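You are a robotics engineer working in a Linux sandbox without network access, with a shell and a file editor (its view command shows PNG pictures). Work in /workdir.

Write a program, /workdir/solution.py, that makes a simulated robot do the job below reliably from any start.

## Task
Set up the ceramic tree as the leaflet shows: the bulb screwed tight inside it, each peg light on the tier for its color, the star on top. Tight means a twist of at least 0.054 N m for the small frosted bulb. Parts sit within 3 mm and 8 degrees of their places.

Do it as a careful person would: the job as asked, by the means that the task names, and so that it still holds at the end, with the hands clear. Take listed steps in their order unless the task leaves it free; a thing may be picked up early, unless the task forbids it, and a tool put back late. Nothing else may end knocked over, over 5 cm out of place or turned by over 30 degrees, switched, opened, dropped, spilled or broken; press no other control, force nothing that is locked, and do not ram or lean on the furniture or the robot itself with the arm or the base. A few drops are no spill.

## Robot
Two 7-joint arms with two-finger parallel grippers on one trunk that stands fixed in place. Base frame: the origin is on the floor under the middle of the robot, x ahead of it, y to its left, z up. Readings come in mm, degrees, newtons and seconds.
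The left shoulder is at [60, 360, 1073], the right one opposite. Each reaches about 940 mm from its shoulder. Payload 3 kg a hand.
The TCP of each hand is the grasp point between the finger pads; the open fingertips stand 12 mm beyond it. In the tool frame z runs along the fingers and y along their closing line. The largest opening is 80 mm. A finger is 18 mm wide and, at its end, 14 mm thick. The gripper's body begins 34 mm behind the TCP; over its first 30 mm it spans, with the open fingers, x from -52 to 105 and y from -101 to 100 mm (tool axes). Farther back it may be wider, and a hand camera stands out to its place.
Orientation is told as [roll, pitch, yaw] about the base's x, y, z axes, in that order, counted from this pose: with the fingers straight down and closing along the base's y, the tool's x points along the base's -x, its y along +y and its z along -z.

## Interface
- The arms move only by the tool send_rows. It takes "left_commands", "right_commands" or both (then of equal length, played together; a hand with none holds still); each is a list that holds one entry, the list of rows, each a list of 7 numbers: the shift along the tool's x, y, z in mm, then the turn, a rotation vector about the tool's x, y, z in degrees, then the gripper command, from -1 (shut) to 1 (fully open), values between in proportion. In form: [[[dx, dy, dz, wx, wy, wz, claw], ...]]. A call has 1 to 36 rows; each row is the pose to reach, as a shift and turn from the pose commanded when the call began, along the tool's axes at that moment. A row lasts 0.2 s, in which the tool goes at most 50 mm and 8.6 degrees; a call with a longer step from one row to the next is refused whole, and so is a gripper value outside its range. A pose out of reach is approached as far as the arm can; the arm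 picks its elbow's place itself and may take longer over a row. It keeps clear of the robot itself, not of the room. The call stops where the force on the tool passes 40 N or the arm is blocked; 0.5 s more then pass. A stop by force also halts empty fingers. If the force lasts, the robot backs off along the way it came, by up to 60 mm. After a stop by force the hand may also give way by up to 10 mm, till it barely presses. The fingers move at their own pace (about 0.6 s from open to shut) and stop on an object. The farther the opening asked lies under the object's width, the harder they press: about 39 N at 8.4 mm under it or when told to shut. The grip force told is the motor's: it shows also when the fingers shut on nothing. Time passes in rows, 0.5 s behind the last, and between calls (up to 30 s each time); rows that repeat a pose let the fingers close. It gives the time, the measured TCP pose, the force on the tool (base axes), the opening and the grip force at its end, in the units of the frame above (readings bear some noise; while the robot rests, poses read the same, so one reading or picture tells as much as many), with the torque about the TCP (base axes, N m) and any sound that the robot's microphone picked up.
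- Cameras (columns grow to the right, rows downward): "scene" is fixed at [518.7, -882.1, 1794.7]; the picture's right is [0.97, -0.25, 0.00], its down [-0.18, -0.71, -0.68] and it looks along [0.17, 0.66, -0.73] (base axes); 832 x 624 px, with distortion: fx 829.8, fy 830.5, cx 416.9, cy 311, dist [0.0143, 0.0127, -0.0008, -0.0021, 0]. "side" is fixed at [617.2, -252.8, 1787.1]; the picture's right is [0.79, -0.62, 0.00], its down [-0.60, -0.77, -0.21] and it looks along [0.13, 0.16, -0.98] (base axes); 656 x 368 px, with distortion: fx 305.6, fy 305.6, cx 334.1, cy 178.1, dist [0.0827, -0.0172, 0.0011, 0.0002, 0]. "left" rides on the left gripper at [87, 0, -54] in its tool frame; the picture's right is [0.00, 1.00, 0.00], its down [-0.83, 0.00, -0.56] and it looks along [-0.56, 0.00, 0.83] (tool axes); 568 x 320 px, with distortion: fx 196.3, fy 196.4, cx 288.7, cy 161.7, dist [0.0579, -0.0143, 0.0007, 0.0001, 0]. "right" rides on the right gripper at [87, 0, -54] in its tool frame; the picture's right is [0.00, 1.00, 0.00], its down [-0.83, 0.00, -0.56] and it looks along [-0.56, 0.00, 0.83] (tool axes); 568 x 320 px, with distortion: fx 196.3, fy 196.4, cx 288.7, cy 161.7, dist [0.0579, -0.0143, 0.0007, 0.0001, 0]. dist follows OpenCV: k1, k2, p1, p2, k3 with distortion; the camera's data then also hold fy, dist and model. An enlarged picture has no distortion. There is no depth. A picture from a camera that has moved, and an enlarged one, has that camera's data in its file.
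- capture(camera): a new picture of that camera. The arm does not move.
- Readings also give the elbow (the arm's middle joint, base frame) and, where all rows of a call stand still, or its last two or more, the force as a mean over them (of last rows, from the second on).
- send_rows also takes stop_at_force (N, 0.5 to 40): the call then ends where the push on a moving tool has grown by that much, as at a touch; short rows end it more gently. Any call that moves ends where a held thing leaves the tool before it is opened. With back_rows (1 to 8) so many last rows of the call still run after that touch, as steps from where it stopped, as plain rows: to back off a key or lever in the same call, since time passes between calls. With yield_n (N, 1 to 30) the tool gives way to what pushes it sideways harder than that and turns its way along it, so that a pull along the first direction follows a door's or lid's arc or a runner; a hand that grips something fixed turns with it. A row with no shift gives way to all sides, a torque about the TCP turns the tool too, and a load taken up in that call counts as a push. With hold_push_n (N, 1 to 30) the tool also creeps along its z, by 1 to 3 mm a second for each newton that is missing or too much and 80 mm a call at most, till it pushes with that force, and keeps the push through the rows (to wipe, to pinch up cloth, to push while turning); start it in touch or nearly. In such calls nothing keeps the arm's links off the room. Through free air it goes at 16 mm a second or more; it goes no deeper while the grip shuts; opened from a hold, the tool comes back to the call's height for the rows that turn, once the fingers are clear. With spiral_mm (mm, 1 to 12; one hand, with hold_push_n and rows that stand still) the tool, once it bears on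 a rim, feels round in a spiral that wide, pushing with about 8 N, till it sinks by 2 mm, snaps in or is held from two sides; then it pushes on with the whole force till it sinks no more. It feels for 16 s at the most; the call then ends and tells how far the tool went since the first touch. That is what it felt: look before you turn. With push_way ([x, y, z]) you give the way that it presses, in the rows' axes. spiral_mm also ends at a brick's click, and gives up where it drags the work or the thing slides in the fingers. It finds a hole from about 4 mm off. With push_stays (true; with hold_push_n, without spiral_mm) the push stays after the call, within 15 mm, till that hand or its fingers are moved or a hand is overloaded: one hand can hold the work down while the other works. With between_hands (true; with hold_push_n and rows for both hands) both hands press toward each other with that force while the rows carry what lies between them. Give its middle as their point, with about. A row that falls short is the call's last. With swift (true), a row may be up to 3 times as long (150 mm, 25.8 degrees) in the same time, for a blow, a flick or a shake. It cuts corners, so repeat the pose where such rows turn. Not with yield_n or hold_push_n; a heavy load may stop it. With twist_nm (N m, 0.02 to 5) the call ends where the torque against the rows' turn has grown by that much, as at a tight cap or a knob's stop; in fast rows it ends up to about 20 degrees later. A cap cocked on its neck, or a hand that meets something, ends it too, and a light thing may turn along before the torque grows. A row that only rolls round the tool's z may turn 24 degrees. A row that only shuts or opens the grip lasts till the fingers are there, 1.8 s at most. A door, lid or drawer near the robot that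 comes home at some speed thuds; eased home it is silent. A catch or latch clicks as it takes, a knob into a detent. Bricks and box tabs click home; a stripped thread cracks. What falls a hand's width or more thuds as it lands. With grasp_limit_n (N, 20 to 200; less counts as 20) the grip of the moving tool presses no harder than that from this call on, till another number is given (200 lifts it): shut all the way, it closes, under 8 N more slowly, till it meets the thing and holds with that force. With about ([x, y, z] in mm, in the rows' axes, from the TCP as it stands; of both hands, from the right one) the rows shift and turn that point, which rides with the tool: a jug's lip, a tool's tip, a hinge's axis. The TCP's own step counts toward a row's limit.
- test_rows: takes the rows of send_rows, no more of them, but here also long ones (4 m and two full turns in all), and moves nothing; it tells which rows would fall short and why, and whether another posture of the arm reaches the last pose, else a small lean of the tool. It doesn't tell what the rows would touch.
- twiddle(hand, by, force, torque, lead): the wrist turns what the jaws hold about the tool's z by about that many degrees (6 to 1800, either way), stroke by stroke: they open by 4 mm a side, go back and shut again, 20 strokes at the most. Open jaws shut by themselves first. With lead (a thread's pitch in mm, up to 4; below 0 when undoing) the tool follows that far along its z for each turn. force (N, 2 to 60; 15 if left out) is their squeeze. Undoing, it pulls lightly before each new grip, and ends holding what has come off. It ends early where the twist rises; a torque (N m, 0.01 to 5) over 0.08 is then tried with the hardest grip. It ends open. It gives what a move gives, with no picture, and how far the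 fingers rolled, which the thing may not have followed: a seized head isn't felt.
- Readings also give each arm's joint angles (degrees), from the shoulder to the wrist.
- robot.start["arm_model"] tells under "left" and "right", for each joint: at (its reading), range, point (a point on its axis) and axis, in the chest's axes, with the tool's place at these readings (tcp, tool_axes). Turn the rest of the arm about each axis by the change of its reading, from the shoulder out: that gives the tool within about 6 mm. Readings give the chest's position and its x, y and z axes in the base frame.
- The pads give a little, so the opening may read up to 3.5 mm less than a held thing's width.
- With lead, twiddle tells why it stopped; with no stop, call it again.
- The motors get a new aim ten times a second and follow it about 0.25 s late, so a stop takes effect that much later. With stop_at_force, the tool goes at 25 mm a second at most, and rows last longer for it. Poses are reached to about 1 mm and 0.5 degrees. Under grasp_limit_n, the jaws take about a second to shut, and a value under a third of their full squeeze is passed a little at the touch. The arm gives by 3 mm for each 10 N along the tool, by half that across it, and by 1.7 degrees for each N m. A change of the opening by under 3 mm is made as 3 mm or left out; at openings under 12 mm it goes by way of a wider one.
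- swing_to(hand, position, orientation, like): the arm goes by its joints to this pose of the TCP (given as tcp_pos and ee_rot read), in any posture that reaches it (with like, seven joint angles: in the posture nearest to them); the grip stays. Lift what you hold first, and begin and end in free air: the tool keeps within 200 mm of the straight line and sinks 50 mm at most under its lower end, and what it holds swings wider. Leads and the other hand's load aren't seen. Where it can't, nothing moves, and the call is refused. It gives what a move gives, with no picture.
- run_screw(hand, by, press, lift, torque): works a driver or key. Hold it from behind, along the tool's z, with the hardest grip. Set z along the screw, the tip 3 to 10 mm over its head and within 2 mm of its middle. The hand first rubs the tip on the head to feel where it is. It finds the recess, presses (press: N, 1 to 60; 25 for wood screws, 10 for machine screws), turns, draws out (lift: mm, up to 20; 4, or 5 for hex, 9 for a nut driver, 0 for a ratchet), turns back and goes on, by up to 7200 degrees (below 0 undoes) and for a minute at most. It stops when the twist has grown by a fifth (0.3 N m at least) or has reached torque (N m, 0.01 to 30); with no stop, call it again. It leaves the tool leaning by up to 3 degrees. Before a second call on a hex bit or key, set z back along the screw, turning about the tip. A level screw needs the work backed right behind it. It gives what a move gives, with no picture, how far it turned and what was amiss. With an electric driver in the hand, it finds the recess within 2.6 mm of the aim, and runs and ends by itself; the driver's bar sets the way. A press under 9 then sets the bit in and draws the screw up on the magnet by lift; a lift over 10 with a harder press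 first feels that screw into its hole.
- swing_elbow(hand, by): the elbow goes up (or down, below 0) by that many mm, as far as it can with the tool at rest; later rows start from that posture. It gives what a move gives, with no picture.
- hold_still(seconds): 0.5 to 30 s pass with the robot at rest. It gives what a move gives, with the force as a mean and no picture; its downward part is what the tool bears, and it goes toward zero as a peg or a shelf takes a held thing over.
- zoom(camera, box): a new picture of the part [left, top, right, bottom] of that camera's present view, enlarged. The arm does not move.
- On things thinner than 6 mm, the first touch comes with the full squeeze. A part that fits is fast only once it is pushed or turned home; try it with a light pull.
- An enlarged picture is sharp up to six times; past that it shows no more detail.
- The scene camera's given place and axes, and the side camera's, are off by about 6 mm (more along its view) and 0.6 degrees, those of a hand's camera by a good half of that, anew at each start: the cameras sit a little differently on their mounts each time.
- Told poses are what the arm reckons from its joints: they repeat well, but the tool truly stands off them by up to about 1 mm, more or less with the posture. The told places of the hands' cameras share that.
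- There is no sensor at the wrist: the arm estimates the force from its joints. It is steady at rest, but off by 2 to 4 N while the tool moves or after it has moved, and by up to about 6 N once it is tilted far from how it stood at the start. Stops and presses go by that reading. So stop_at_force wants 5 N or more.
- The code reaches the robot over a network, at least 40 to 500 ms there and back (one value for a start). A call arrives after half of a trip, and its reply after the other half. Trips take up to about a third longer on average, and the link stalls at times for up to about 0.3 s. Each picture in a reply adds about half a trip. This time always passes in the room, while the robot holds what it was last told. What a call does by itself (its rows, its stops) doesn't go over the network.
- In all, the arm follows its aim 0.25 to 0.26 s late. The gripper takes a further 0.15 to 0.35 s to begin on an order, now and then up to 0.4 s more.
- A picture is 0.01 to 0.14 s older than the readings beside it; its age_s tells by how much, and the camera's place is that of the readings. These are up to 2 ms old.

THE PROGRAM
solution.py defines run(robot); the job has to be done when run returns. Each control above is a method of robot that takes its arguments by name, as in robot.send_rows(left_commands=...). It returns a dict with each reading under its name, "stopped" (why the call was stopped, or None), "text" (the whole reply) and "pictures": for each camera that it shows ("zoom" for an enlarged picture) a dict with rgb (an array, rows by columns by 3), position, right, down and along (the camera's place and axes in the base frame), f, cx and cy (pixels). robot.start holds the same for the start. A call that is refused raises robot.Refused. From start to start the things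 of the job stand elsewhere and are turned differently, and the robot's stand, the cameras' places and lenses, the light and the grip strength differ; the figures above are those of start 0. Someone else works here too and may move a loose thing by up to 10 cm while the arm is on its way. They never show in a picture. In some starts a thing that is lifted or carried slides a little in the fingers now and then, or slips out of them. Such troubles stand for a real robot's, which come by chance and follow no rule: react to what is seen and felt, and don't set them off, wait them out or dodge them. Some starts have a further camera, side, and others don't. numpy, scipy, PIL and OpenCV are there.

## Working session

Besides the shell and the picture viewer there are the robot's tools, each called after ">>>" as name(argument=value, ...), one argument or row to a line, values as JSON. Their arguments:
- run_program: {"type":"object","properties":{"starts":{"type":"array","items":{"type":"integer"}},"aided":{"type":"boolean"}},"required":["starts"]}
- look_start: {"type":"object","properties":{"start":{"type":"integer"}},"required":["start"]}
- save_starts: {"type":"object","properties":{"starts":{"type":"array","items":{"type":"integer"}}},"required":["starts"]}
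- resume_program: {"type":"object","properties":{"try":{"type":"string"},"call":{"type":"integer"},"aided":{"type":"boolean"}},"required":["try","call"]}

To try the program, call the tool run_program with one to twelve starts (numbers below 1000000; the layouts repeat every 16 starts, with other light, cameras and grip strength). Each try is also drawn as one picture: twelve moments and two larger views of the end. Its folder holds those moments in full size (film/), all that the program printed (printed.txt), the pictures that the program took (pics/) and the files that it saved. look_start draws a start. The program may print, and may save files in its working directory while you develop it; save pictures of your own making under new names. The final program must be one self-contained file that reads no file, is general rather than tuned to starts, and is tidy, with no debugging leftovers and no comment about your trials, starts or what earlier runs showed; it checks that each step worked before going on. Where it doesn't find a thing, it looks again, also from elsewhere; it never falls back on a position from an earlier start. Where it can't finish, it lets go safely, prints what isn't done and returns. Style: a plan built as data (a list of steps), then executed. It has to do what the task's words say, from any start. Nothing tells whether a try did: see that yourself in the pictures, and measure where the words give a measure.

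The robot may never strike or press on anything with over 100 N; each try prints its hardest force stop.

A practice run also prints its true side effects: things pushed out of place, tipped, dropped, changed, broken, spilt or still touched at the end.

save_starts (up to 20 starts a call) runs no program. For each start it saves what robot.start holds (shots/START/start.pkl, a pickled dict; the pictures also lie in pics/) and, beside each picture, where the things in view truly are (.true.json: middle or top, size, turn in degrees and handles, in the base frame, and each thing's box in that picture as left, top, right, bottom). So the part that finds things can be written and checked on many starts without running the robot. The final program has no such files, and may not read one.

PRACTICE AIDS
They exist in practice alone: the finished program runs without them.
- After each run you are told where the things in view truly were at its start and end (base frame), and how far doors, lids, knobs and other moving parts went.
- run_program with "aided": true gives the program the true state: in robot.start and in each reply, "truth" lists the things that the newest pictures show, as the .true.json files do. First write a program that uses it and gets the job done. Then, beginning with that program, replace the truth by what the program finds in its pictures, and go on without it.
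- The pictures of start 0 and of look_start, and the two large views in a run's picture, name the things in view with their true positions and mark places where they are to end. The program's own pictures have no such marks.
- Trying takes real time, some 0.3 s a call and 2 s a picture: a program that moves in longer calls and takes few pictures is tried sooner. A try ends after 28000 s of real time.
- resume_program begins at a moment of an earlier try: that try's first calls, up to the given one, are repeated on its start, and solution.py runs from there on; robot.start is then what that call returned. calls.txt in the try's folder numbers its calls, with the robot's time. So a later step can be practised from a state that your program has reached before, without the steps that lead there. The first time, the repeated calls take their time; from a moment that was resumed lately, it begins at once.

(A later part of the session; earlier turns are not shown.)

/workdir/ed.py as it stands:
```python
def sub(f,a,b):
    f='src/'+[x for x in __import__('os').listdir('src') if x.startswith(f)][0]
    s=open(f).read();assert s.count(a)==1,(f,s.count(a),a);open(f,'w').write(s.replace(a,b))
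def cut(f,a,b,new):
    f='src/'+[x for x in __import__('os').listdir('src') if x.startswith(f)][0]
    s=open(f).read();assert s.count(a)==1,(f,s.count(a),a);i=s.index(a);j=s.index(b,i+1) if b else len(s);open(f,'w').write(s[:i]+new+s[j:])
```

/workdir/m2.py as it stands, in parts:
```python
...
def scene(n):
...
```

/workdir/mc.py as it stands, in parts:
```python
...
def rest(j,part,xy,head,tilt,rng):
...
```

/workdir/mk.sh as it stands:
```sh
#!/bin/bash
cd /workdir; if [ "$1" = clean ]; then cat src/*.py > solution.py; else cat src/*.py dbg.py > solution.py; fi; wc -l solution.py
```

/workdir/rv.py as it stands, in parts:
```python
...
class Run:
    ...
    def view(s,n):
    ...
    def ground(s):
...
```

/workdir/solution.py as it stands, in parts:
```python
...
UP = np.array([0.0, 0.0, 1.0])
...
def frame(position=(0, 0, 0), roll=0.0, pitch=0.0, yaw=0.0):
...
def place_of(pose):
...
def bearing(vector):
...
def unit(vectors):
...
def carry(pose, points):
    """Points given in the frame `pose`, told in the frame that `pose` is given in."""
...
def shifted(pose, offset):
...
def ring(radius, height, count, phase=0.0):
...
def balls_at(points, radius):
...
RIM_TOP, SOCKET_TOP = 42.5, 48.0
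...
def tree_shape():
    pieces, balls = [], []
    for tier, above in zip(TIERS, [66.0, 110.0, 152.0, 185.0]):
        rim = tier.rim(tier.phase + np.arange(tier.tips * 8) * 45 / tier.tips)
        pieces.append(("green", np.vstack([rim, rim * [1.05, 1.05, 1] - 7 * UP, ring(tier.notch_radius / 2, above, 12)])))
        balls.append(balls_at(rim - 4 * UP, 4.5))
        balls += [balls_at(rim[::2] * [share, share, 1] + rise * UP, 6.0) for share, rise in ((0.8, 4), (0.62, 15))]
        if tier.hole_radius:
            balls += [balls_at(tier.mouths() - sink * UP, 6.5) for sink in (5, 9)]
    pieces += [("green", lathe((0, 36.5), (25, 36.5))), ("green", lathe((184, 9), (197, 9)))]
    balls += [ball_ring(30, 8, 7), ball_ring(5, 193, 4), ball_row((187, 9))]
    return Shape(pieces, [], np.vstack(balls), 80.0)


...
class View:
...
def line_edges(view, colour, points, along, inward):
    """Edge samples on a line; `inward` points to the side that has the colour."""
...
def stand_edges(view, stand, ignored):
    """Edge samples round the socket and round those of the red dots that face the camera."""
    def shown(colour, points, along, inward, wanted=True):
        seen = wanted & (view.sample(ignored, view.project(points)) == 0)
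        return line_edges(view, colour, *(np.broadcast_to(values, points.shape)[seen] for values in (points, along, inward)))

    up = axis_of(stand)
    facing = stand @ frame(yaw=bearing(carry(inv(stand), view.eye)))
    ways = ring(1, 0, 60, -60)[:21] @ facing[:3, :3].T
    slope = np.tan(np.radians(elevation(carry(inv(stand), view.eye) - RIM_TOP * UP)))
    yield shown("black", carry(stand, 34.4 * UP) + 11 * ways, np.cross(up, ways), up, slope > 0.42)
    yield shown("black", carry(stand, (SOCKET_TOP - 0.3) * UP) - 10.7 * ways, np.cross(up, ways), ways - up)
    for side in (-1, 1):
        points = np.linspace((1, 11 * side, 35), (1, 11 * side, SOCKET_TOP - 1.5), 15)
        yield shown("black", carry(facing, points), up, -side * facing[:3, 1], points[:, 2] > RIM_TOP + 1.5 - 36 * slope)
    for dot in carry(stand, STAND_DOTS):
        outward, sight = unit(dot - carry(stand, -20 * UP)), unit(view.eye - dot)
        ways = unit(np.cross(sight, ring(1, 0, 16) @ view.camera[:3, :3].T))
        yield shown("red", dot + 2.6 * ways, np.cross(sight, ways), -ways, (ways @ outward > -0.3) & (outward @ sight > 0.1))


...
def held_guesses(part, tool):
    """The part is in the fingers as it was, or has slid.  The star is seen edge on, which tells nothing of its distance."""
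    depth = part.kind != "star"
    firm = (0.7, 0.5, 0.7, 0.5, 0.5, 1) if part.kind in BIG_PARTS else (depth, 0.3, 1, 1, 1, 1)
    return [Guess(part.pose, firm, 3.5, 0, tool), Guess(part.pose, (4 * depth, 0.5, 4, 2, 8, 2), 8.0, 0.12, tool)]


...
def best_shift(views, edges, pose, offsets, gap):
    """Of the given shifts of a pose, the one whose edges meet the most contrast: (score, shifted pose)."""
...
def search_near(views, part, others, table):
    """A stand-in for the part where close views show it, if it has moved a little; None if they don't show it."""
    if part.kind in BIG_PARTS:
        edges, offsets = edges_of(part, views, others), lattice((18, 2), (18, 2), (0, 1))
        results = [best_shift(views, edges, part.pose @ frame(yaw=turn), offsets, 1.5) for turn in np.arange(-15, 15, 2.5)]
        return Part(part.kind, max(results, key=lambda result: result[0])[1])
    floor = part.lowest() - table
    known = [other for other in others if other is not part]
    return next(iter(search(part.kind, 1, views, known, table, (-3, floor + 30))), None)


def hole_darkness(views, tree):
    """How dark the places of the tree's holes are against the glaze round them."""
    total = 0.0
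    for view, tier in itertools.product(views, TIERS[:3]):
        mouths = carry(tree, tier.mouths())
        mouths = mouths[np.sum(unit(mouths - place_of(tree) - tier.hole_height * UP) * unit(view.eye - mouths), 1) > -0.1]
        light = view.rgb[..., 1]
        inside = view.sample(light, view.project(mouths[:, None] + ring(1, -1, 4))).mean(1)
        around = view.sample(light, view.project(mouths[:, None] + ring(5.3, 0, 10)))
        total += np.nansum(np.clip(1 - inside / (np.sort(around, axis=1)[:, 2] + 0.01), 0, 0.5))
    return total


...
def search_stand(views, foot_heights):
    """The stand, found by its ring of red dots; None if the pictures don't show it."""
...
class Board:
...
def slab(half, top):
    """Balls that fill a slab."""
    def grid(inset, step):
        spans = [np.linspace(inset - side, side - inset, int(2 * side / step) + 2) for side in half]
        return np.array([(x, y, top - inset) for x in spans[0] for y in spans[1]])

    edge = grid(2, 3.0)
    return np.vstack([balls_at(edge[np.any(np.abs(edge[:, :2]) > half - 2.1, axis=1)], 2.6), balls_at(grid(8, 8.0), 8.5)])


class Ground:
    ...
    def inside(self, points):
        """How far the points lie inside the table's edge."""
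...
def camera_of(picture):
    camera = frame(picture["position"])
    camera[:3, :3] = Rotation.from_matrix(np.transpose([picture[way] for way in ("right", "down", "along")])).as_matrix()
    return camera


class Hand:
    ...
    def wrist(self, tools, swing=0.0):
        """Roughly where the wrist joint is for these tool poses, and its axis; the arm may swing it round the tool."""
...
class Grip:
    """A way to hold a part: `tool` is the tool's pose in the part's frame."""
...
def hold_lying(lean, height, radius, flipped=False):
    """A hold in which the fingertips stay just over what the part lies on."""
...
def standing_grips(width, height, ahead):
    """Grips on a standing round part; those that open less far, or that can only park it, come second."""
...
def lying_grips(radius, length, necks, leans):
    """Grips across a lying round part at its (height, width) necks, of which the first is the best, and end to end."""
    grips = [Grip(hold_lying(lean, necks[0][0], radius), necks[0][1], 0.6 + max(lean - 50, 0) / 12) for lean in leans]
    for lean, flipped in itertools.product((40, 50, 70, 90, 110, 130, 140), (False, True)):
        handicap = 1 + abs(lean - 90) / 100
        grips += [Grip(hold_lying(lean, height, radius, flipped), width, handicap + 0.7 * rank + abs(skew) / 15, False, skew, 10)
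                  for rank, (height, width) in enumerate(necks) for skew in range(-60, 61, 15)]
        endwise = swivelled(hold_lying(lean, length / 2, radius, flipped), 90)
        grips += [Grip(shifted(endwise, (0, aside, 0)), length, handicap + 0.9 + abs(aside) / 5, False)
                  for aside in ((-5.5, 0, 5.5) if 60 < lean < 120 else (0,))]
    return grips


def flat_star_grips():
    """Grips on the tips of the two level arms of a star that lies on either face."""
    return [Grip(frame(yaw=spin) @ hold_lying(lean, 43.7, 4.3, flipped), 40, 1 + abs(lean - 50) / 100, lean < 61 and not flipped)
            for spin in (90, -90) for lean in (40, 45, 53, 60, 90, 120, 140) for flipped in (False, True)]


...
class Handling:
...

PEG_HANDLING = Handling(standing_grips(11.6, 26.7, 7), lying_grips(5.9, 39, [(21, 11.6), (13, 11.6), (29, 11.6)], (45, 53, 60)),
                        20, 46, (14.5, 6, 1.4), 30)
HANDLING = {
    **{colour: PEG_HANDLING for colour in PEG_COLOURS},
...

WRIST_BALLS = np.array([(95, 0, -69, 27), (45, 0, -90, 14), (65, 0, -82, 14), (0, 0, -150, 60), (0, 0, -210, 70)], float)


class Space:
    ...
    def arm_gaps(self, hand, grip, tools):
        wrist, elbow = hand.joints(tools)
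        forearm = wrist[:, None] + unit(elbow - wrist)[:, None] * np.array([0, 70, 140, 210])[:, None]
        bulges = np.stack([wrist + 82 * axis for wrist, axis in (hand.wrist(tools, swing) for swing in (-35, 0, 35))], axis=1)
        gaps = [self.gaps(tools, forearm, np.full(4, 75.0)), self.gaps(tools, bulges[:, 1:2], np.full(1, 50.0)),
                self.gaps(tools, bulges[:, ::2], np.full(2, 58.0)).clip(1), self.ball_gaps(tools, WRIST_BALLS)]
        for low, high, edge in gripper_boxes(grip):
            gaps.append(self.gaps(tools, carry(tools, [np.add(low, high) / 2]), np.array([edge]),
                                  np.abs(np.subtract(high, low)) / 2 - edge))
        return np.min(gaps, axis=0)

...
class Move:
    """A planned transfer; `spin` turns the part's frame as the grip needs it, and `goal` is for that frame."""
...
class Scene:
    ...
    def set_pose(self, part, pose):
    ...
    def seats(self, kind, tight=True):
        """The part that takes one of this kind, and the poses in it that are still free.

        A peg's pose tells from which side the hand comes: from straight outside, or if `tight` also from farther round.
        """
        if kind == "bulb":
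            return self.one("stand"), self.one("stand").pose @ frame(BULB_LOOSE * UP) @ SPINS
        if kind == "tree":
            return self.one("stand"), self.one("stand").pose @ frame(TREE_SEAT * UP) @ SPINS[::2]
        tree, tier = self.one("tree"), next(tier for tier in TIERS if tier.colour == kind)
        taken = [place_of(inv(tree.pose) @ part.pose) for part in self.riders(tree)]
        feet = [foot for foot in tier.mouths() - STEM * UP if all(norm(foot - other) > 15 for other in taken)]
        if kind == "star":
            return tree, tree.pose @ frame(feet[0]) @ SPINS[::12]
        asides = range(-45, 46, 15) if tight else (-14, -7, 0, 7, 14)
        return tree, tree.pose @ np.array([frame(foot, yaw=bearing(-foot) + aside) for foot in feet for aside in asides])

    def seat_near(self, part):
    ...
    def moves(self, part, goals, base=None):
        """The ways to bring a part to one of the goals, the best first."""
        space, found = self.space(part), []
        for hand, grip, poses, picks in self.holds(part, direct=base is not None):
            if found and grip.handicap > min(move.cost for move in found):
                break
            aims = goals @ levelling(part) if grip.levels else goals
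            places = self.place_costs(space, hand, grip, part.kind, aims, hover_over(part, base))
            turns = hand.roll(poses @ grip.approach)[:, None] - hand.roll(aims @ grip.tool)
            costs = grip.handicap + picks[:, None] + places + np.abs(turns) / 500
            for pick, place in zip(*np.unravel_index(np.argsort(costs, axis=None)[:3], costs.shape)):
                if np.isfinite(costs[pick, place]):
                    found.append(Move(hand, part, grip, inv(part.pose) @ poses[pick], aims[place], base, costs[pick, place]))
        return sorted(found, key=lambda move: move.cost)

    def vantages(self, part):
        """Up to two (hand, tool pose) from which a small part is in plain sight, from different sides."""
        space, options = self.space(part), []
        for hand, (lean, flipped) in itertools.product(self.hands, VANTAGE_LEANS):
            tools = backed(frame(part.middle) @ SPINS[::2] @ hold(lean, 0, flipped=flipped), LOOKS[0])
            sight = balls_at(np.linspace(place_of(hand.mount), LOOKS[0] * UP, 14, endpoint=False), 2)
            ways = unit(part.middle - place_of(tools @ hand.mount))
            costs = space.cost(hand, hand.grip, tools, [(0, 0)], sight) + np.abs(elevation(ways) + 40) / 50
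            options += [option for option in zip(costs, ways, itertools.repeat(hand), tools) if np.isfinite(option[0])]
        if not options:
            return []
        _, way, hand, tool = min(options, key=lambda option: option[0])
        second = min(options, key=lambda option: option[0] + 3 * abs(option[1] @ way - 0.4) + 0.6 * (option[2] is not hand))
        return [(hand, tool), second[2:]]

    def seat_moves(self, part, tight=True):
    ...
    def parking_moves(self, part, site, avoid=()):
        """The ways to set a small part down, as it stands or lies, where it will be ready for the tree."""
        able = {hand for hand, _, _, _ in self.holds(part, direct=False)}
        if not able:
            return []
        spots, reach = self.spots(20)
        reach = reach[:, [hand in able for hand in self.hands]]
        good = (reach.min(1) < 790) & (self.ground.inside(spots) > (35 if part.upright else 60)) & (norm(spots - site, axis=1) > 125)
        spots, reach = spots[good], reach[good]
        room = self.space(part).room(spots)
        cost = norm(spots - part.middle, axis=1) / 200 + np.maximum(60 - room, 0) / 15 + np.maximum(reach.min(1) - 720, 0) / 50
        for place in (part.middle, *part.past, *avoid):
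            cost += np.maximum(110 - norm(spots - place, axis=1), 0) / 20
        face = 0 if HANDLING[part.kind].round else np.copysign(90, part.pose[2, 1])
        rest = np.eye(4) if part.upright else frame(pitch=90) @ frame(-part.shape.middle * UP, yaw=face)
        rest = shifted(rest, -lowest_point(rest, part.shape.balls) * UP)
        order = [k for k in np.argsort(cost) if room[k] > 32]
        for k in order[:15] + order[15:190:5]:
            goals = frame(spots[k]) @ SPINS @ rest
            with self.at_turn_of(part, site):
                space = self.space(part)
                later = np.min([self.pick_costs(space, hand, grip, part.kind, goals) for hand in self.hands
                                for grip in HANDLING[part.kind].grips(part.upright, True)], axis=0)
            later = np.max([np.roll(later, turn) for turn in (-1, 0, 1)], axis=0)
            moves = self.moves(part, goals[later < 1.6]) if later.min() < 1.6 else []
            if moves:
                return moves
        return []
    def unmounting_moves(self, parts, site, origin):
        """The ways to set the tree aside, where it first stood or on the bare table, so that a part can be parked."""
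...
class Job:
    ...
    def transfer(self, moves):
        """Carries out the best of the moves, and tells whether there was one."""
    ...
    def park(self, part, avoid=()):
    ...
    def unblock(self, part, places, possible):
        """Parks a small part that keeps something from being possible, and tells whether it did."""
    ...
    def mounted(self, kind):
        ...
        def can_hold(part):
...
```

```bash
cd /workdir; sed -n 1,290p src/g_job.py; 
```

```text
# ------------------------------------------------------------------------------------------------ the job

# Where the left hand takes its overviews, as (x, y, z, pitch, yaw) from under its shoulder; the right one mirrors them.
# Each further round is gone through only if the rounds before it did not show all parts.
OVERVIEWS = [
    [(540, -30, 27, 0, 0), (540, -250, 27, 0, 0), (670, -160, 7, 12, 0)],
    [(640, 80, 27, 0, -50), (660, -300, 17, -12, -35), (480, -140, 27, 8, 0)],
]
PATIENCE = 70       # how many acts may pass with no part gained; one that ends in trouble counts as five
TROUBLES = (Trouble, ValueError, IndexError, cv2.error)     # the last three come of pictures that show nothing usable


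class Job:
    def __init__(self, robot):
        self.hands = [Hand(robot, name) for name in ("left", "right")]
        self.scene = Scene(self.hands)
        self.site = self.tree_origin = None
        self.calibrated = self.surveyed = self.tight = self.inspected = False

    # .......................................................................................... getting about

    def travel(self, hand, tool):
        load = load_balls(hand.load.kind, hand.grasp) if hand.load else None
        if self.scene.ground is None:
            stops = [tool]
        else:
            stops = self.scene.space(hand.load).route(hand, hand.grip, hand.tool, tool, load)
        if stops is None:
            raise Trouble("there is no free way")
        hand.way_out = []
        hand.move(*stops, speed=HANDLING[hand.load.kind].speed if hand.load else 45)

    def go_home(self, hand):
        if not hand.at_home():
            self.travel(hand, hand.home)
            hand.ease_posture()

    def make_way_for(self, hand):
        for other in self.hands:
            if other is not hand:
                self.go_home(other)

    # .......................................................................................... seeing

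    def calibrate(self):
        """Raises both hands over everything and finds how their cameras sit."""
        for hand in self.hands:
            hand.opening = 50
            hand.move(shifted(hand.tool, max(hand.home[2, 3] - hand.tool[2, 3], 0) * UP), hand.home)
            hand.ease_posture()
        for hand in self.hands:
            for tool in self.overviews(hand, OVERVIEWS[0] + OVERVIEWS[1]):
                hand.move(tool)
                if hand.calibrate():
                    break
            self.go_home(hand)
        self.calibrated = True

    @staticmethod
    def overviews(hand, places):
        return [tool_frame(hand.shoulder + [x, y * hand.side, z], (0, pitch, yaw * hand.side))
                for x, y, z, pitch, yaw in places]

    def survey(self):
        """Finds all parts anew, and looks from more places while one is missing; a bulb may not show on the stand."""
        views = []
        for places in OVERVIEWS:
            for hand in self.hands:
                self.make_way_for(hand)
                for tool in self.overviews(hand, places):
                    self.travel(hand, tool)
                    views.append(hand.zoom(WIDE_WINDOW))
            if self.identify(views):
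                break
        if self.scene.ground is None:
            raise Trouble("the stand and the tree are not in sight")
        if not any(part.kind == "bulb" for part in self.scene.parts):
            self.scene.parts.append(Part("bulb", self.scene.seats("bulb")[1][0]))
        self.surveyed = True

    def identify(self, views):
        """Brings the scene up to date with the overviews, and tells whether they show all parts."""
        scene = self.scene
        stand = search_stand(views, np.arange(600, 900, 3) if scene.ground is None else scene.ground.height + np.arange(-3, 13, 3))
        if stand is None and scene.ground is None:
            return False
        table = stand.pose[2, 3] if scene.ground is None else scene.ground.height
        tree = search_tree(views, table + np.array([0, BOARD_LOW, TREE_SEAT]), [stand] if stand else [])
        if tree is None:
            return False
        self.renew(stand, tree, table)
        for kind, count in COUNTS.items():
            missing = count - sum(part.kind == kind for part in scene.parts)
            scene.parts += search(kind, missing, views, scene.parts, table, (-6, 230 if scene.ground else 28))
        if scene.ground is None:
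            lows = [part.lowest() for part in scene.parts if abs(part.lowest() - table) < 7]
            scene.ground = Ground(views, scene.parts, (table + np.median(lows)) / 2)
        scene.ground.follow_boards(views, scene.parts)
        scene.level(scene.ground.height)
        return len(scene.parts) == 2 + sum(COUNTS.values())

    def renew(self, stand, tree, table):
        """Takes over newly found poses of the stand and the tree, with all that is set into them, and forgets the rest."""
        scene = self.scene
        scene.parts = [part for part in scene.parts if part.base or part.kind not in COUNTS] or [stand, tree]
        old_stand, old_tree = scene.one("stand"), scene.one("tree")
        if scene.riders(old_tree) and abs(wrapped(yaw_of(tree.pose) - yaw_of(old_tree.pose))) > 90:
            tree.pose = tree.pose @ frame(yaw=180)
        old_tree.base = old_stand if abs(tree.pose[2, 3] - table - TREE_SEAT) < 4.5 else None
        if old_tree.base:
            scene.set_pose(old_stand, shifted(old_stand.pose, (place_of(tree.pose) - place_of(old_stand.pose)) * [1, 1, 0]))
        elif stand:
            scene.set_pose(old_stand, stand.pose)
        scene.set_pose(old_tree, tree.pose)

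    def locate(self, part, views, reach, play=2.0):
        """Corrects a part's pose from close views, and searches round it if they don't show it there."""
        parts, table = self.scene.parts, self.scene.ground.height
        pose, agreed = fit_resting(views, part, parts, table, play, reach)
        if agreed < 0.65 and (part.base is None or part.kind in BIG_PARTS):
            found = search_near(views, part, parts, table)
            other, more = fit_resting(views, part, parts, table, 2.0, 3.0, found) if found else (pose, 0)
            if more > agreed + 0.15:
                pose, agreed = other, more
        if agreed < 0.5:
            raise Trouble(f"the {part.kind} part is not where it was")
        self.scene.set_pose(part, pose)

    def check_load(self, hand, view):
        """Corrects how the held part lies in the fingers, if the picture tells that clearly."""
        part = Part(hand.load.kind, view.tool @ hand.grasp)
        pose, agreed = fit_part([view], part, held_guesses(part, view.tool), self.scene.riders(hand.load), held=True)
        if agreed > 0.5:
            hand.grasp = inv(view.tool) @ pose

    @staticmethod
    def look_at(hand, part, margin):
        pose = hand.tool @ hand.grasp if part is hand.load else part.pose
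        return hand.look(carry(pose, part.shape.balls[:, :3]), margin)

    @staticmethod
    def look_at_seat(hand, seat):
        """A picture of the held part and of what lies round its seat."""
        held = Part(hand.load.kind, hand.tool @ hand.grasp)
        return hand.look(np.vstack([carry(seat, ring(*HANDLING[held.kind].sight, 6)), *held.hulls()]), 6)

    def look_round(self, part):
        """Close views of a small part from two sides."""
        views = []
        for hand, tool in self.scene.vantages(part):
            self.make_way_for(hand)
            self.travel(hand, tool)
            views.append(self.look_at(hand, part, 20))
        return views

    def unexamined(self):
        return [part for part in self.scene.loose(*COUNTS)
                if not part.examined and (not part.upright or self.scene.seat_near(part) is not None)]

    def examine(self):
        """Finds out just how a loose part lies, or whether it is in its seat after all."""
        scene, part = self.scene, self.unexamined()[0]
        views, seat = self.look_round(part), scene.seat_near(part)
        with scene.supposing([] if seat is None else [(part, seat)]):
            seated = seat is not None and (not views or self.sits_well(views, part))
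        if seated:
            part.pose, part.base = seat, scene.seats(part.kind)[0]
        elif views:
            self.locate(part, views, 5.0, 3.0)
            part.pose = shifted(part.pose, max(scene.ground.height - part.lowest(), 0) * UP)
        part.examined = True

    def peek(self, hand, part, tools):
        """Corrects a part's pose from the first of these tool poses at which there is room."""
        costs = self.scene.space().cost(hand, hand.grip, np.array(tools), [(0, 0)])
        self.travel(hand, tools[np.argmax(costs < costs.min() + 0.3)])
        self.locate(part, [self.look_at(hand, part, 8)], 5.0)

    # .......................................................................................... handling

    def reach_for(self, move):
        """Brings the open fingers round a part, looking twice on the way; gives up if the part is not as planned."""
        hand, part, planned, views = move.hand, move.part, move.take, []
        mark = part.base if part.kind == "bulb" and part.base else part
        hand.grip, hand.opening = move.grip, move.grip.opening
        self.travel(hand, backed(planned, LOOKS[0]))
        for back, reach, speed in ((LOOKS[1], 5.0, 25), (0, 2.5, 8 if part.upright else 2)):
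            views.append(self.look_at(hand, mark, 8))
            self.locate(mark, views, reach)
            if max(apart(move.take, planned)) > 8:
                return False
            hand.move(backed(move.take, back), speed=speed, exact=not back)
        return True

    def pick(self, move):
        """Shuts the fingers on the part that they stand round, and lifts it."""
        hand, part, grip, scene = move.hand, move.part, move.grip, self.scene
        hand.set_fingers(0, grasp_limit_n=HANDLING[part.kind].force)
        if not grip.width - 3.5 < hand.width < grip.width + 3 + abs(grip.skew) / 8:
            raise Trouble(f"the fingers missed the {part.kind} part")
        if abs(part.lowest() - scene.ground.height) < 4.4 and part.upright:
            scene.level(0.7 * scene.ground.height + 0.3 * part.lowest())
        hand.load, hand.source = part, (hand.tool, part.pose, lift_of(move))
        hand.grasp = inv(hand.tool) @ part.pose if grip.direct else inv(move.spin @ grip.tool)
        hand.move(backed(hand.tool, rise=lift_of(move)), speed=10)
        part.past += (part.middle,)
        if part.base is not move.base:
            part.base = None

    def bring_over(self, hand, goal, hover):
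        """Carries the held part to where its goal is in sight."""
        self.travel(hand, first_aim(goal @ inv(hand.grasp), hand.load.kind, hover))

    def hold_over(self, hand, goal, height, speed, lead_in=False, exact=False):
        """Brings the held part to this height above its goal."""
        over = backed(goal @ inv(hand.grasp), rise=height)
        if self.scene.space(hand.load).arm_gaps(hand, hand.grip, over[None])[0] < -3:
            raise Trouble(f"there is no room to set the {hand.load.kind} part down as it is held")
        way = [backed(over, *stop) for stop in LEAD_IN[::2] if lead_in and hand.load.kind not in BIG_PARTS]
        hand.move(*way[:1], over, speed=speed, exact=exact)
        if lead_in:
            hand.way_out = [over, *way]

    def set_down(self, hand, goal, hover):
        """Sets the held part on the table, or the tree on its stand."""
        self.bring_over(hand, goal, hover)
        if hand.load.kind in BIG_PARTS:
            self.check_load(hand, self.look_at(hand, hand.load, 8))
        self.hold_over(hand, goal, hover, 20, lead_in=True, exact=True)
        self.hold_over(hand, goal, -0.3, 6 if hover > 20 else 3)
        if hand.miss(goal @ inv(hand.grasp)) > 4:
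            raise Trouble(f"the {hand.load.kind} part did not go all the way down")
        self.let_go(hand, goal)

    def insert(self, hand, base, seat):
        """Aims the held part at its hole by sight, feels its way in, and lets it go; `seat` is in the base's frame."""
        hover, probe, drop = HANDLING[hand.load.kind].heights
        self.bring_over(hand, base.pose @ seat, hover)
        self.check_load(hand, self.look_at(hand, hand.load, 8))
        views = [self.look_at_seat(hand, base.pose @ seat)]
        self.locate(base, views, 4.0, 1.5)
        self.hold_over(hand, base.pose @ seat, hover, 20, lead_in=True)
        ahead = unit((place_of(hand.tool) - views[0].eye) * [1, 1, 0])
        for nudge in (0, -1.8, 1.8, -3.5, 3.5):
            view = self.look_at_seat(hand, base.pose @ seat)
            self.check_load(hand, view)
            self.locate(base, [*views, view], 2.5, 1.0)
            goal = shifted(base.pose @ seat, nudge * ahead)
            self.hold_over(hand, goal, hover, 10, exact=True)
            self.hold_over(hand, goal, probe, 3)
            if self.height_over(hand, base, seat) < probe + 2.7:
                self.hold_over(hand, goal, drop, 3)
                if hand.miss(goal @ inv(hand.grasp)) < drop + 3.8:
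                    self.let_go(hand, base.pose @ seat)
                    return
            self.hold_over(hand, goal, hover, 5)
            views = []
        raise Trouble(f"the {hand.load.kind} part does not go into its hole")

    def height_over(self, hand, base, seat):
        """How far the held part is above its seat, though it may have slid and the base given way under it."""
        view = self.look_at_seat(hand, base.pose @ seat)
        held, base_pose = Part(hand.load.kind, view.tool @ hand.grasp), base.pose
        pose, _ = fit_part([view], held, held_guesses(held, view.tool)[:1], held=True, sunk=True)
        if base.kind == "tree":
            base_pose, _ = fit_part([view], base, [Guess(base.pose, (1.5, 1.5, 1.5, 3, 3, 1), 4.0)], self.scene.parts)
        return (inv(base_pose @ seat) @ pose)[2, 3]

    def let_go(self, hand, pose):
        self.scene.set_pose(hand.load, pose)
        hand.load.examined, hand.load, hand.way_out = False, None, []
        hand.set_fingers(hand.grip.opening)
        hand.move(backed(hand.tool, RETREAT), speed=20)

    def sits_well(self, views, part):
        """Whether the pictures show a part in its seat; the bulb may have been screwed in deeper."""
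        lean = 0.6 if part.kind in BIG_PARTS else 3
        guesses = [Guess(shifted(part.pose, -sink * UP), (1, 1, 2, lean, lean, 2), 3.0)
                   for sink in ((0, 4, 8) if part.kind == "bulb" else (0,))]
        pose, agreed = fit_part(views, part, guesses, self.scene.parts, sunk=True)
        shift = Part(part.kind, pose).middle - part.middle
        return agreed > 0.5 and norm(shift[:2]) < 5.5 and shift[2] < 3.2 and tilt_of(inv(part.pose) @ pose) < 9

    def confirm(self, part):
        """Takes a closer look at a part that does not seem to be in its seat."""
        views = [] if part.kind in BIG_PARTS else self.look_round(part)
        if not (views and self.sits_well(views, part)):
            part.base = None
```

```bash
cd /workdir; sed -n '291,$p' src/g_job.py; 
```

```text
            raise Trouble(f"the {part.kind} part is not in its seat")

    def choose(self, moves):
        """The first of the moves that has a free way and that the arm can follow."""
        for move in moves[:8]:
            self.make_way_for(move.hand)
            way = self.scene.way(move)
            if way and move.hand.can_follow(way):
                return move
        return None

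    def transfer(self, moves):
        """Carries out the best of the moves, and tells whether there was one."""
        move = self.choose(moves)
        if move is None:
            return False
        hand, part = move.hand, move.part
        seat = inv(self.scene.footing(move.base)) @ move.goal @ inv(move.spin)
        if part.kind == "tree" and part.base is None:
            self.peek(hand, move.base, [backed(move.give, rise=rise) for rise in range(-100, 61, 40)])
        with hand.minding(move.take):
            if not self.reach_for(move):
                return True
            self.pick(move)
        with hand.minding(move.give):
            self.place(move, seat)
        return True

    def place(self, move, seat):
        """Sets the held part down at a pose that is given in its footing's frame, and sees how it rests."""
        hand, part, base = move.hand, move.part, move.base
        goal = self.scene.footing(base) @ seat
        if base and part.kind != "tree":
            self.insert(hand, base, seat)
        else:
            self.set_down(hand, frame(place_of(part.pose), yaw=yaw_of(goal)) if part.base else goal, move.hover)
        part.base = base
        if part.upright:
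            view = self.look_at(hand, part, 12 if base else 20)
            if base and not self.sits_well([view], part):
                self.confirm(part)
            if base is None or part.kind == "tree":
                self.locate(part, [view], 3.0)

    def park(self, part, avoid=()):
        return self.transfer(self.scene.parking_moves(part, self.site, avoid))

    def unblock(self, part, places, possible):
        """Parks a small part that keeps something from being possible, and tells whether it did."""
        if possible():
            return False
        small = [other for other in self.scene.loose("bulb", *PEG_COLOURS) if other is not part]
        small.sort(key=lambda other: min(norm(other.middle - place) for place in places))
        for count in range(1, min(len(small), 6) + 1):
            with self.scene.supposing(without=small[:count]):
                if not possible():
                    continue
            return any(self.park(other, places) for other in reversed(small[:count]))
        return False

    def recover(self):
        """Puts down what is held, frees the hands and has the table surveyed again."""
        self.surveyed = self.inspected = False
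        for hand in self.hands:
            if hand.load and hand.width > 3:
                with suppress(*TROUBLES):
                    self.put_back(hand)
            hand.load = None
            if not hand.at_home():
                with suppress(Trouble):
                    hand.set_fingers(max(hand.opening, hand.grip.opening))
                    if hand.tool[2, 3] < hand.home[2, 3] - 60:
                        hand.move(backed(hand.tool, 35), speed=15)

    def put_back(self, hand):
        """Sets the held part down gently at a free spot, or else where it came from."""
        places, (_, _, rise) = self.scene.resting_places(hand), hand.source
        with suppress(Trouble):
            hand.move(*hand.way_out or [hand.tool], speed=6)
        for tool in places:
            with suppress(Trouble):
                if hand.miss(backed(tool, rise=rise)) > 25:
                    self.travel(hand, backed(tool, rise=rise))
                hand.move(backed(tool, rise=rise), speed=6)
                hand.feel_to(tool)
                return

    # .......................................................................................... the steps

    def at_site(self):
        stand = self.scene.one("stand")
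        if self.scene.riders(stand):
            self.site = place_of(stand.pose).copy()
        return self.site is not None and norm((self.site - place_of(stand.pose))[:2]) < 15

    def mounted(self, kind):
        return sum(part.kind == kind and part.base is not None for part in self.scene.parts) == COUNTS.get(kind, 1)

    def bring_stand(self):
        """Clears a site within reach of both arms and sets the stand there."""
        scene, stand = self.scene, self.scene.one("stand")
        if self.site is None:
            self.site = scene.choose_site()
            return
        self.site[2] = scene.ground.height
        goals = frame(self.site) @ SPINS
        under = [part for part in scene.loose("bulb", *PEG_COLOURS)
                 if cdist(part.balls()[:, :2], self.site[None, :2]).min() < 80]
        if under:
            self.clear(under)
        elif not (self.free(scene.stranded(self.site)) or self.transfer(scene.moves(stand, goals))
                  or self.unblock(stand, [stand.middle, self.site], lambda: scene.moves(stand, goals))):
            self.site = None
            raise Trouble("the stand can't be moved")

    def free(self, parts):
        """Parks one of these parts, or else one that is in their way, and tells whether it did."""
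        def can_hold(part):
            return lambda: any(self.scene.holds(part, direct=False))

        return any(self.park(part) for part in parts) or any(self.unblock(part, [part.middle], can_hold(part)) for part in parts)

    def clear(self, parts):
        """Gets one of these parts out of a tight place; if there is no other way, the tree is set aside for that."""
        if self.free(parts):
            return
        if not (self.mounted("tree") and self.transfer(self.scene.unmounting_moves(parts, self.site, self.tree_origin))):
            raise Trouble(f"the {parts[0].kind} part can't be picked up")
        self.free(parts)

    def mount(self, kind):
        """Sets one more part of this kind into its seat, or makes that possible; tight moves come last."""
        scene = self.scene
        base, _ = scene.seats(kind)
        parts = sorted(scene.loose(kind), key=lambda part: norm(part.middle - base.middle))
        if not parts:
            raise Trouble(f"no loose {kind} part is in sight")
        for tight in (False, True):
            if any(self.transfer(scene.seat_moves(part, tight)) for part in parts):
                return
            turned = scene.best_turn(parts, tight) if base.kind == "tree" else None
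            if turned is not None and self.transfer(scene.moves(base, turned[None], base.base)):
                return
        if not any(self.unblock(part, [part.middle, base.middle], lambda: scene.seat_moves(part)) for part in parts):
            self.clear(parts)

    def mount_tree(self):
        self.tree_origin = place_of(self.scene.one("tree").pose)
        if not self.free(self.scene.stranded(self.site)):
            self.mount("tree")

    def screw_bulb(self):
        """Runs the bulb in, then tightens it with a push that keeps the stand from turning along."""
        stand, bulb = self.scene.one("stand"), self.scene.one("bulb")
        moves = self.scene.screw_moves()
        if not moves:
            raise Trouble("there is no room to turn the bulb")
        hand = moves[0].hand
        self.make_way_for(hand)
        with hand.minding(moves[0].take):
            if not self.reach_for(moves[0]):
                return
            start, excess = moves[0].take, bulb.pose[2, 3] - stand.pose[2, 3] - BULB_HOME
            left = min(excess + 1.5, BULB_LOOSE - BULB_HOME) / BULB_LEAD * 360
            for _ in range(3):
                if left > 100:
                    reply = hand.act("twiddle", hand=hand.name, by=float(left), force=12, lead=BULB_LEAD)
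                    left -= abs(reply["fingers rolled"])
                    hand.move(shifted(start, (place_of(hand.tool) - place_of(start)) * UP), exact=True)
            tight = any(self.tighten(hand, backed(start, -excess)) > 1.3 * BULB_TWIST for _ in range(6))
            self.scene.set_pose(bulb, stand.pose @ frame(BULB_HOME * UP))
            hand.move(backed(hand.tool, LOOKS[0]), speed=25)
            self.locate(stand, [self.look_at(hand, stand, 15)], 4.0)
            if self.bulb_excess() > 3 or not tight:
                raise Trouble("the bulb is not tight yet")
        self.tight = True

    def bulb_excess(self):
        """How far the bulb stands out of the socket, as seen from the side."""
        stand, bulb = self.scene.one("stand"), self.scene.one("bulb")
        guesses = [Guess(shifted(bulb.pose, rise * UP), (1.5, 1.5, 2, 0, 0, 0), 3.0) for rise in (0, 4, 8)]
        pose, agreed = fit_part(self.look_round(bulb), bulb, guesses, self.scene.parts, sunk=True)
        if agreed < 0.4:
            bulb.base = None
            raise Trouble("the bulb is not in the socket")
        bulb.pose = frame([*place_of(stand.pose)[:2], pose[2, 3]])
        return pose[2, 3] - self.scene.ground.height - BULB_HOME

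    @staticmethod
    def tighten(hand, start):
        """Turns the bulb on, at most till the lightly shut fingers slip, and gives the twist that they had on it."""
        hand.move(start, exact=True)
        hand.set_fingers(0, grasp_limit_n=22)
        hand.send([hand.aim @ frame(yaw=turn) for turn in range(5, 121, 5)], hold_push_n=7)
        twist = hand.reading("ft_torque")[2]
        hand.set_fingers(SCREW_GRIP.opening)
        return twist - hand.reading("ft_torque")[2]

    def inspect(self):
        """Looks the finished tree over from both sides."""
        scene, views = self.scene, []
        tree = scene.one("tree")
        for hand in self.hands:
            self.make_way_for(hand)
            for x, y, yaw in ((-60, 0, 0), (0, 90, -70)):
                tool = tool_frame(place_of(tree.pose) + [x, y * hand.side, 320], (0, 0, yaw * hand.side))
                if np.isfinite(hand.strain(tool)):
                    self.travel(hand, tool)
                    views.append(hand.look(np.vstack(hulls_of([tree, *scene.riders(tree)])), 10))
        doubtful = []
        for view in views:
            self.locate(tree, [view], 5.0)
            doubtful.append({part for part in scene.riders(tree) if not self.sits_well([view], part)})
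        for part in set.intersection(*doubtful) if doubtful else ():
            self.confirm(part)
        self.inspected = True

    def hands_clear(self):
        return all(hand.at_home() for hand in self.hands)

    def clear_hands(self):
        for hand in self.hands:
            self.go_home(hand)

    def progress(self):
        return self.tight + sum(part.base is not None for part in self.scene.parts)


@dataclass
class Step:
    name: str
    done: callable
    act: callable
    asked: bool = True      # whether the task asks for it, or it only serves the other steps


def plan_for(job):
    """The steps in the leaflet's order.  Each act does one piece of its step, and the first step not done comes next."""
    def mounting(name, kind):
        return Step(name, lambda: job.mounted(kind), lambda: job.mount(kind))

    return [
        Step("calibrate the hand cameras", lambda: job.calibrated, job.calibrate, False),
        Step("find the parts", lambda: job.surveyed, job.survey, False),
        Step("look closely at the parts that lie", lambda: not job.unexamined(), job.examine, False),
        Step("set the stand within reach", job.at_site, job.bring_stand, False),
        mounting("set the bulb into the socket", "bulb"),
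        Step("screw the bulb tight", lambda: job.tight, job.screw_bulb),
        Step("set the tree on the stand", lambda: job.mounted("tree"), job.mount_tree),
        *[mounting(f"set the {colour} pegs into their tier", colour) for colour in PEG_COLOURS],
        mounting("set the star on top", "star"),
        Step("look the tree over", lambda: job.inspected, job.inspect),
        Step("take the hands away", job.hands_clear, job.clear_hands),
    ]


def run(robot):
    job = Job(robot)
    plan, progress, patience = plan_for(job), 0, PATIENCE
    while patience > 0 and (step := next((step for step in plan if not step.done()), None)):
        try:
            step.act()
            patience -= 1
        except TROUBLES as trouble:
            print(f"Could not {step.name}: {trouble}.")
            patience -= 5
            job.recover()
        if job.progress() > progress:
            progress, patience = job.progress(), PATIENCE
    with suppress(*TROUBLES):
        job.clear_hands()
    left = [step.name for step in plan if step.asked and not step.done()]
    print(f"Not done: {'; '.join(left)}." if left else "The tree is set up.")
```

```bash
cd /workdir; cat > /tmp/x.py <<'EOF'
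from ed import *
sub('a','''        pieces.append(("green", np.vstack([rim, rim * [1.05, 1.05, 1] - 7 * UP, ring(tier.notch_radius / 2, above, 12)])))
''','''        skirt = rim * [1.05, 1.05, 1] - 7 * UP
        pieces.append(("green", np.vstack([rim, skirt, ring(tier.notch_radius / 2, above, 12)])))
''')
sub('b','''        return line_edges(view, colour, *(np.broadcast_to(values, points.shape)[seen] for values in (points, along, inward)))
''','''        along, inward = np.broadcast_to(along, points.shape), np.broadcast_to(inward, points.shape)
        return line_edges(view, colour, points[seen], along[seen], inward[seen])
''')
sub('b','''        yield shown("black", carry(facing, points), up, -side * facing[:3, 1], points[:, 2] > RIM_TOP + 1.5 - 36 * slope)
''','''        over_rim = points[:, 2] > RIM_TOP + 1.5 - 36 * slope
        yield shown("black", carry(facing, points), up, -side * facing[:3, 1], over_rim)
''')
sub('b','''        yield shown("red", dot + 2.6 * ways, np.cross(sight, ways), -ways, (ways @ outward > -0.3) & (outward @ sight > 0.1))
''','''        in_sight = (ways @ outward > -0.3) & (outward @ sight > 0.1)
        yield shown("red", dot + 2.6 * ways, np.cross(sight, ways), -ways, in_sight)
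''')
sub('b','''    """The part is in the fingers as it was, or has slid.  The star is seen edge on, which tells nothing of its distance."""
''','''    """The part is in the fingers as it was, or has slid.  The star is seen edge on, which hides its distance."""
''')
sub('c','''        results = [best_shift(views, edges, part.pose @ frame(yaw=turn), offsets, 1.5) for turn in np.arange(-15, 15, 2.5)]
''','''        results = [best_shift(views, edges, part.pose @ frame(yaw=turn), offsets, 1.5)
                   for turn in np.arange(-15, 15, 2.5)]
''')
sub('c','''        mouths = mouths[np.sum(unit(mouths - place_of(tree) - tier.hole_height * UP) * unit(view.eye - mouths), 1) > -0.1]
''','''        outward = unit(mouths - place_of(tree) - tier.hole_height * UP)
        mouths = mouths[np.sum(outward * unit(view.eye - mouths), axis=1) > -0.1]
''')
sub('c','''    return np.vstack([balls_at(edge[np.any(np.abs(edge[:, :2]) > half - 2.1, axis=1)], 2.6), balls_at(grid(8, 8.0), 8.5)])
''','''    edge = edge[np.any(np.abs(edge[:, :2]) > half - 2.1, axis=1)]
    return np.vstack([balls_at(edge, 2.6), balls_at(grid(8, 8.0), 8.5)])
''')
sub('d','''    camera = frame(picture["position"])
    camera[:3, :3] = Rotation.from_matrix(np.transpose([picture[way] for way in ("right", "down", "along")])).as_matrix()
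''','''    camera, axes = frame(picture["position"]), [picture[way] for way in ("right", "down", "along")]
    camera[:3, :3] = Rotation.from_matrix(np.transpose(axes)).as_matrix()
''')
sub('e','''        grips += [Grip(hold_lying(lean, height, radius, flipped), width, handicap + 0.7 * rank + abs(skew) / 15, False, skew, 10)
                  for rank, (height, width) in enumerate(necks) for skew in range(-60, 61, 15)]
''','''        grips += [Grip(hold_lying(lean, height, radius, flipped), width, handicap + 0.7 * rank + abs(skew) / 15,
                       False, skew, 10) for rank, (height, width) in enumerate(necks) for skew in range(-60, 61, 15)]
''')
sub('e','''    return [Grip(frame(yaw=spin) @ hold_lying(lean, 43.7, 4.3, flipped), 40, 1 + abs(lean - 50) / 100, lean < 61 and not flipped)
''','''    return [Grip(frame(yaw=spin) @ hold_lying(lean, 43.7, 4.3, flipped), 40, 1 + abs(lean - 50) / 100,
                 direct=lean < 61 and not flipped)
''')
sub('e','''PEG_HANDLING = Handling(standing_grips(11.6, 26.7, 7), lying_grips(5.9, 39, [(21, 11.6), (13, 11.6), (29, 11.6)], (45, 53, 60)),
''','''PEG_HANDLING = Handling(standing_grips(11.6, 26.7, 7),
                        lying_grips(5.9, 39, [(21, 11.6), (13, 11.6), (29, 11.6)], (45, 53, 60)),
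''')
sub('e','''WRIST_BALLS = np.array([(95, 0, -69, 27), (45, 0, -90, 14), (65, 0, -82, 14), (0, 0, -150, 60), (0, 0, -210, 70)], float)
''','''WRIST_BALLS = np.array([(95, 0, -69, 27), (45, 0, -90, 14), (65, 0, -82, 14),
                        (0, 0, -150, 60), (0, 0, -210, 70)], float)
''')
sub('e','''        bulges = np.stack([wrist + 82 * axis for wrist, axis in (hand.wrist(tools, swing) for swing in (-35, 0, 35))], axis=1)
''','''        wrists = [hand.wrist(tools, swing) for swing in (-35, 0, 35)]
        bulges = np.stack([joint + 82 * axis for joint, axis in wrists], axis=1)
''')
sub('f','''        return tree, tree.pose @ np.array([frame(foot, yaw=bearing(-foot) + aside) for foot in feet for aside in asides])
''','''        poses = [frame(foot, yaw=bearing(-foot) + aside) for foot in feet for aside in asides]
        return tree, tree.pose @ np.array(poses)
''')
sub('f','''                    found.append(Move(hand, part, grip, inv(part.pose) @ poses[pick], aims[place], base, costs[pick, place]))
''','''                    spin = inv(part.pose) @ poses[pick]
                    found.append(Move(hand, part, grip, spin, aims[place], base, costs[pick, place]))
''')
sub('f','''        second = min(options, key=lambda option: option[0] + 3 * abs(option[1] @ way - 0.4) + 0.6 * (option[2] is not hand))
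        return [(hand, tool), second[2:]]
''','''        costs = [cost + 3 * abs(other_way @ way - 0.4) + 0.6 * (other is not hand)
                 for cost, other_way, other, _ in options]
        return [(hand, tool), options[np.argmin(costs)][2:]]
''')
sub('f','''        good = (reach.min(1) < 790) & (self.ground.inside(spots) > (35 if part.upright else 60)) & (norm(spots - site, axis=1) > 125)
        spots, reach = spots[good], reach[good]
''','''        good = (reach < 790) & (norm(spots - site, axis=1) > 125)
        good &= self.ground.inside(spots) > (35 if part.upright else 60)
        spots, reach = spots[good], reach[good]
''')
sub('f','''        reach = reach[:, [hand in able for hand in self.hands]]
''','''        reach = reach[:, [hand in able for hand in self.hands]].min(1)
''')
sub('f','''        cost = norm(spots - part.middle, axis=1) / 200 + np.maximum(60 - room, 0) / 15 + np.maximum(reach.min(1) - 720, 0) / 50
''','''        cost = norm(spots - part.middle, axis=1) / 200 + np.maximum(60 - room, 0) / 15 + np.maximum(reach - 720, 0) / 50
''')
sub('g','''        stand = search_stand(views, np.arange(600, 900, 3) if scene.ground is None else scene.ground.height + np.arange(-3, 13, 3))
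''','''        heights = np.arange(600, 900, 3) if scene.ground is None else scene.ground.height + np.arange(-3, 13, 3)
        stand = search_stand(views, heights)
''')
sub('g','''        """Takes over newly found poses of the stand and the tree, with all that is set into them, and forgets the rest."""
''','''        """Takes over new poses of the stand and the tree, with all that is set into them, and forgets the rest."""
''')
sub('g','''            scene.set_pose(old_stand, shifted(old_stand.pose, (place_of(tree.pose) - place_of(old_stand.pose)) * [1, 1, 0]))
''','''            offset = (place_of(tree.pose) - place_of(old_stand.pose)) * [1, 1, 0]
            scene.set_pose(old_stand, shifted(old_stand.pose, offset))
''')
sub('g','''        return any(self.park(part) for part in parts) or any(self.unblock(part, [part.middle], can_hold(part)) for part in parts)
''','''        return (any(self.park(part) for part in parts)
                or any(self.unblock(part, [part.middle], can_hold(part)) for part in parts))
''')
sub('g','''        if not (self.mounted("tree") and self.transfer(self.scene.unmounting_moves(parts, self.site, self.tree_origin))):
''','''        moves = self.scene.unmounting_moves(parts, self.site, self.tree_origin) if self.mounted("tree") else []
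        if not self.transfer(moves):
''')
sub('g','''    """The steps in the leaflet's order.  Each act does one piece of its step, and the first step not done comes next."""
''','''    """The steps in the leaflet's order.  An act does one piece of its step; the first step not done comes next."""
''')
EOF
PYTHONPATH=. python3 /tmp/x.py; grep -nE '.{121,}' src/*.py; ./mk.sh; python3 -m pyflakes solution.py 2>/dev/null | head; OMP_NUM_THREADS=1 timeout 500 python3 mock.py 0,4,5,15 2>&1 | tail -20
```

```text
2351 solution.py
The tree is set up.
0 OK site [669.9  50.  750.9] t16 calls 313 rows 3151 Rblue~0.2 Lbulb~2.9 Lstan~0.9 Lbulb>1.2 Rred~5.0 Ltree>0.0 Rred>1.2 Rred>0.3 Rred>0.6 Rtree>0.4 Rred>0.3 Rred>3.4 Ryell>0.4 Lyell>0.4 Ltree>0.3 Ryell>1.2 Ryell>1.2 Rblue>1.3 Rblue>1.3 Rblue~3.0 Rtree>0.2 Rblue>2.5 Lstar>0.0
The tree is set up.
4 OK site [669.9  20.  750.4] t9 calls 300 rows 2991 Lbulb~2.9 Rred~0.8 Rred~5.3 Rstan~0.9 Lbulb>1.7 Ltree>0.0 Rred>0.7 Rred>0.5 Rred>0.7 Ltree>0.4 Rred>0.3 Rred>0.5 Ryell>0.9 Ryell>1.4 Ryell>1.8 Ltree>0.2 Ryell>0.3 Lblue>0.6 Rblue>0.5 Ltree>0.2 Rblue>1.3 Lstar>0.0
The tree is set up.
5 OK site [769.9 110.  751.5] t8 calls 307 rows 2954 Lbulb~5.9 Rred~5.1 Rred~2.0 Lstan~0.2 Rbulb>1.4 Ltree>0.2 Rred>0.4 Lred>0.3 Lred>1.3 Ltree>0.8 Lred>0.4 Ltree>0.7 Rred>0.5 Ryell>0.6 Lyell>1.8 Lyell>1.9 Ltree>0.6 Ryell>0.3 Lblue>0.7 Rblue>2.6 Ltree>0.5 Lblue>1.5 Lstar>0.4
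The tree is set up.
15 OK site [730.1  40.  751.3] t17 calls 332 rows 3100 Lred~0.4 Ryell~0.0 Lbulb~6.2 Rred~4.1 Lstan~1.2 Lbulb>1.9 Ltree>0.0 Rred>0.4 Rred>0.4 Lred>0.5 Ltree>0.4 Rred>1.0 Ltree>0.1 Rred>3.0 Ryell>0.3 Ryell>1.3 Ltree>0.5 Ryell>1.0 Rblue~0.4 Ryell>0.6 Rblue>0.7 Rblue>2.6 Ltree>0.3 Rblue>1.2 Lstar>0.3
```

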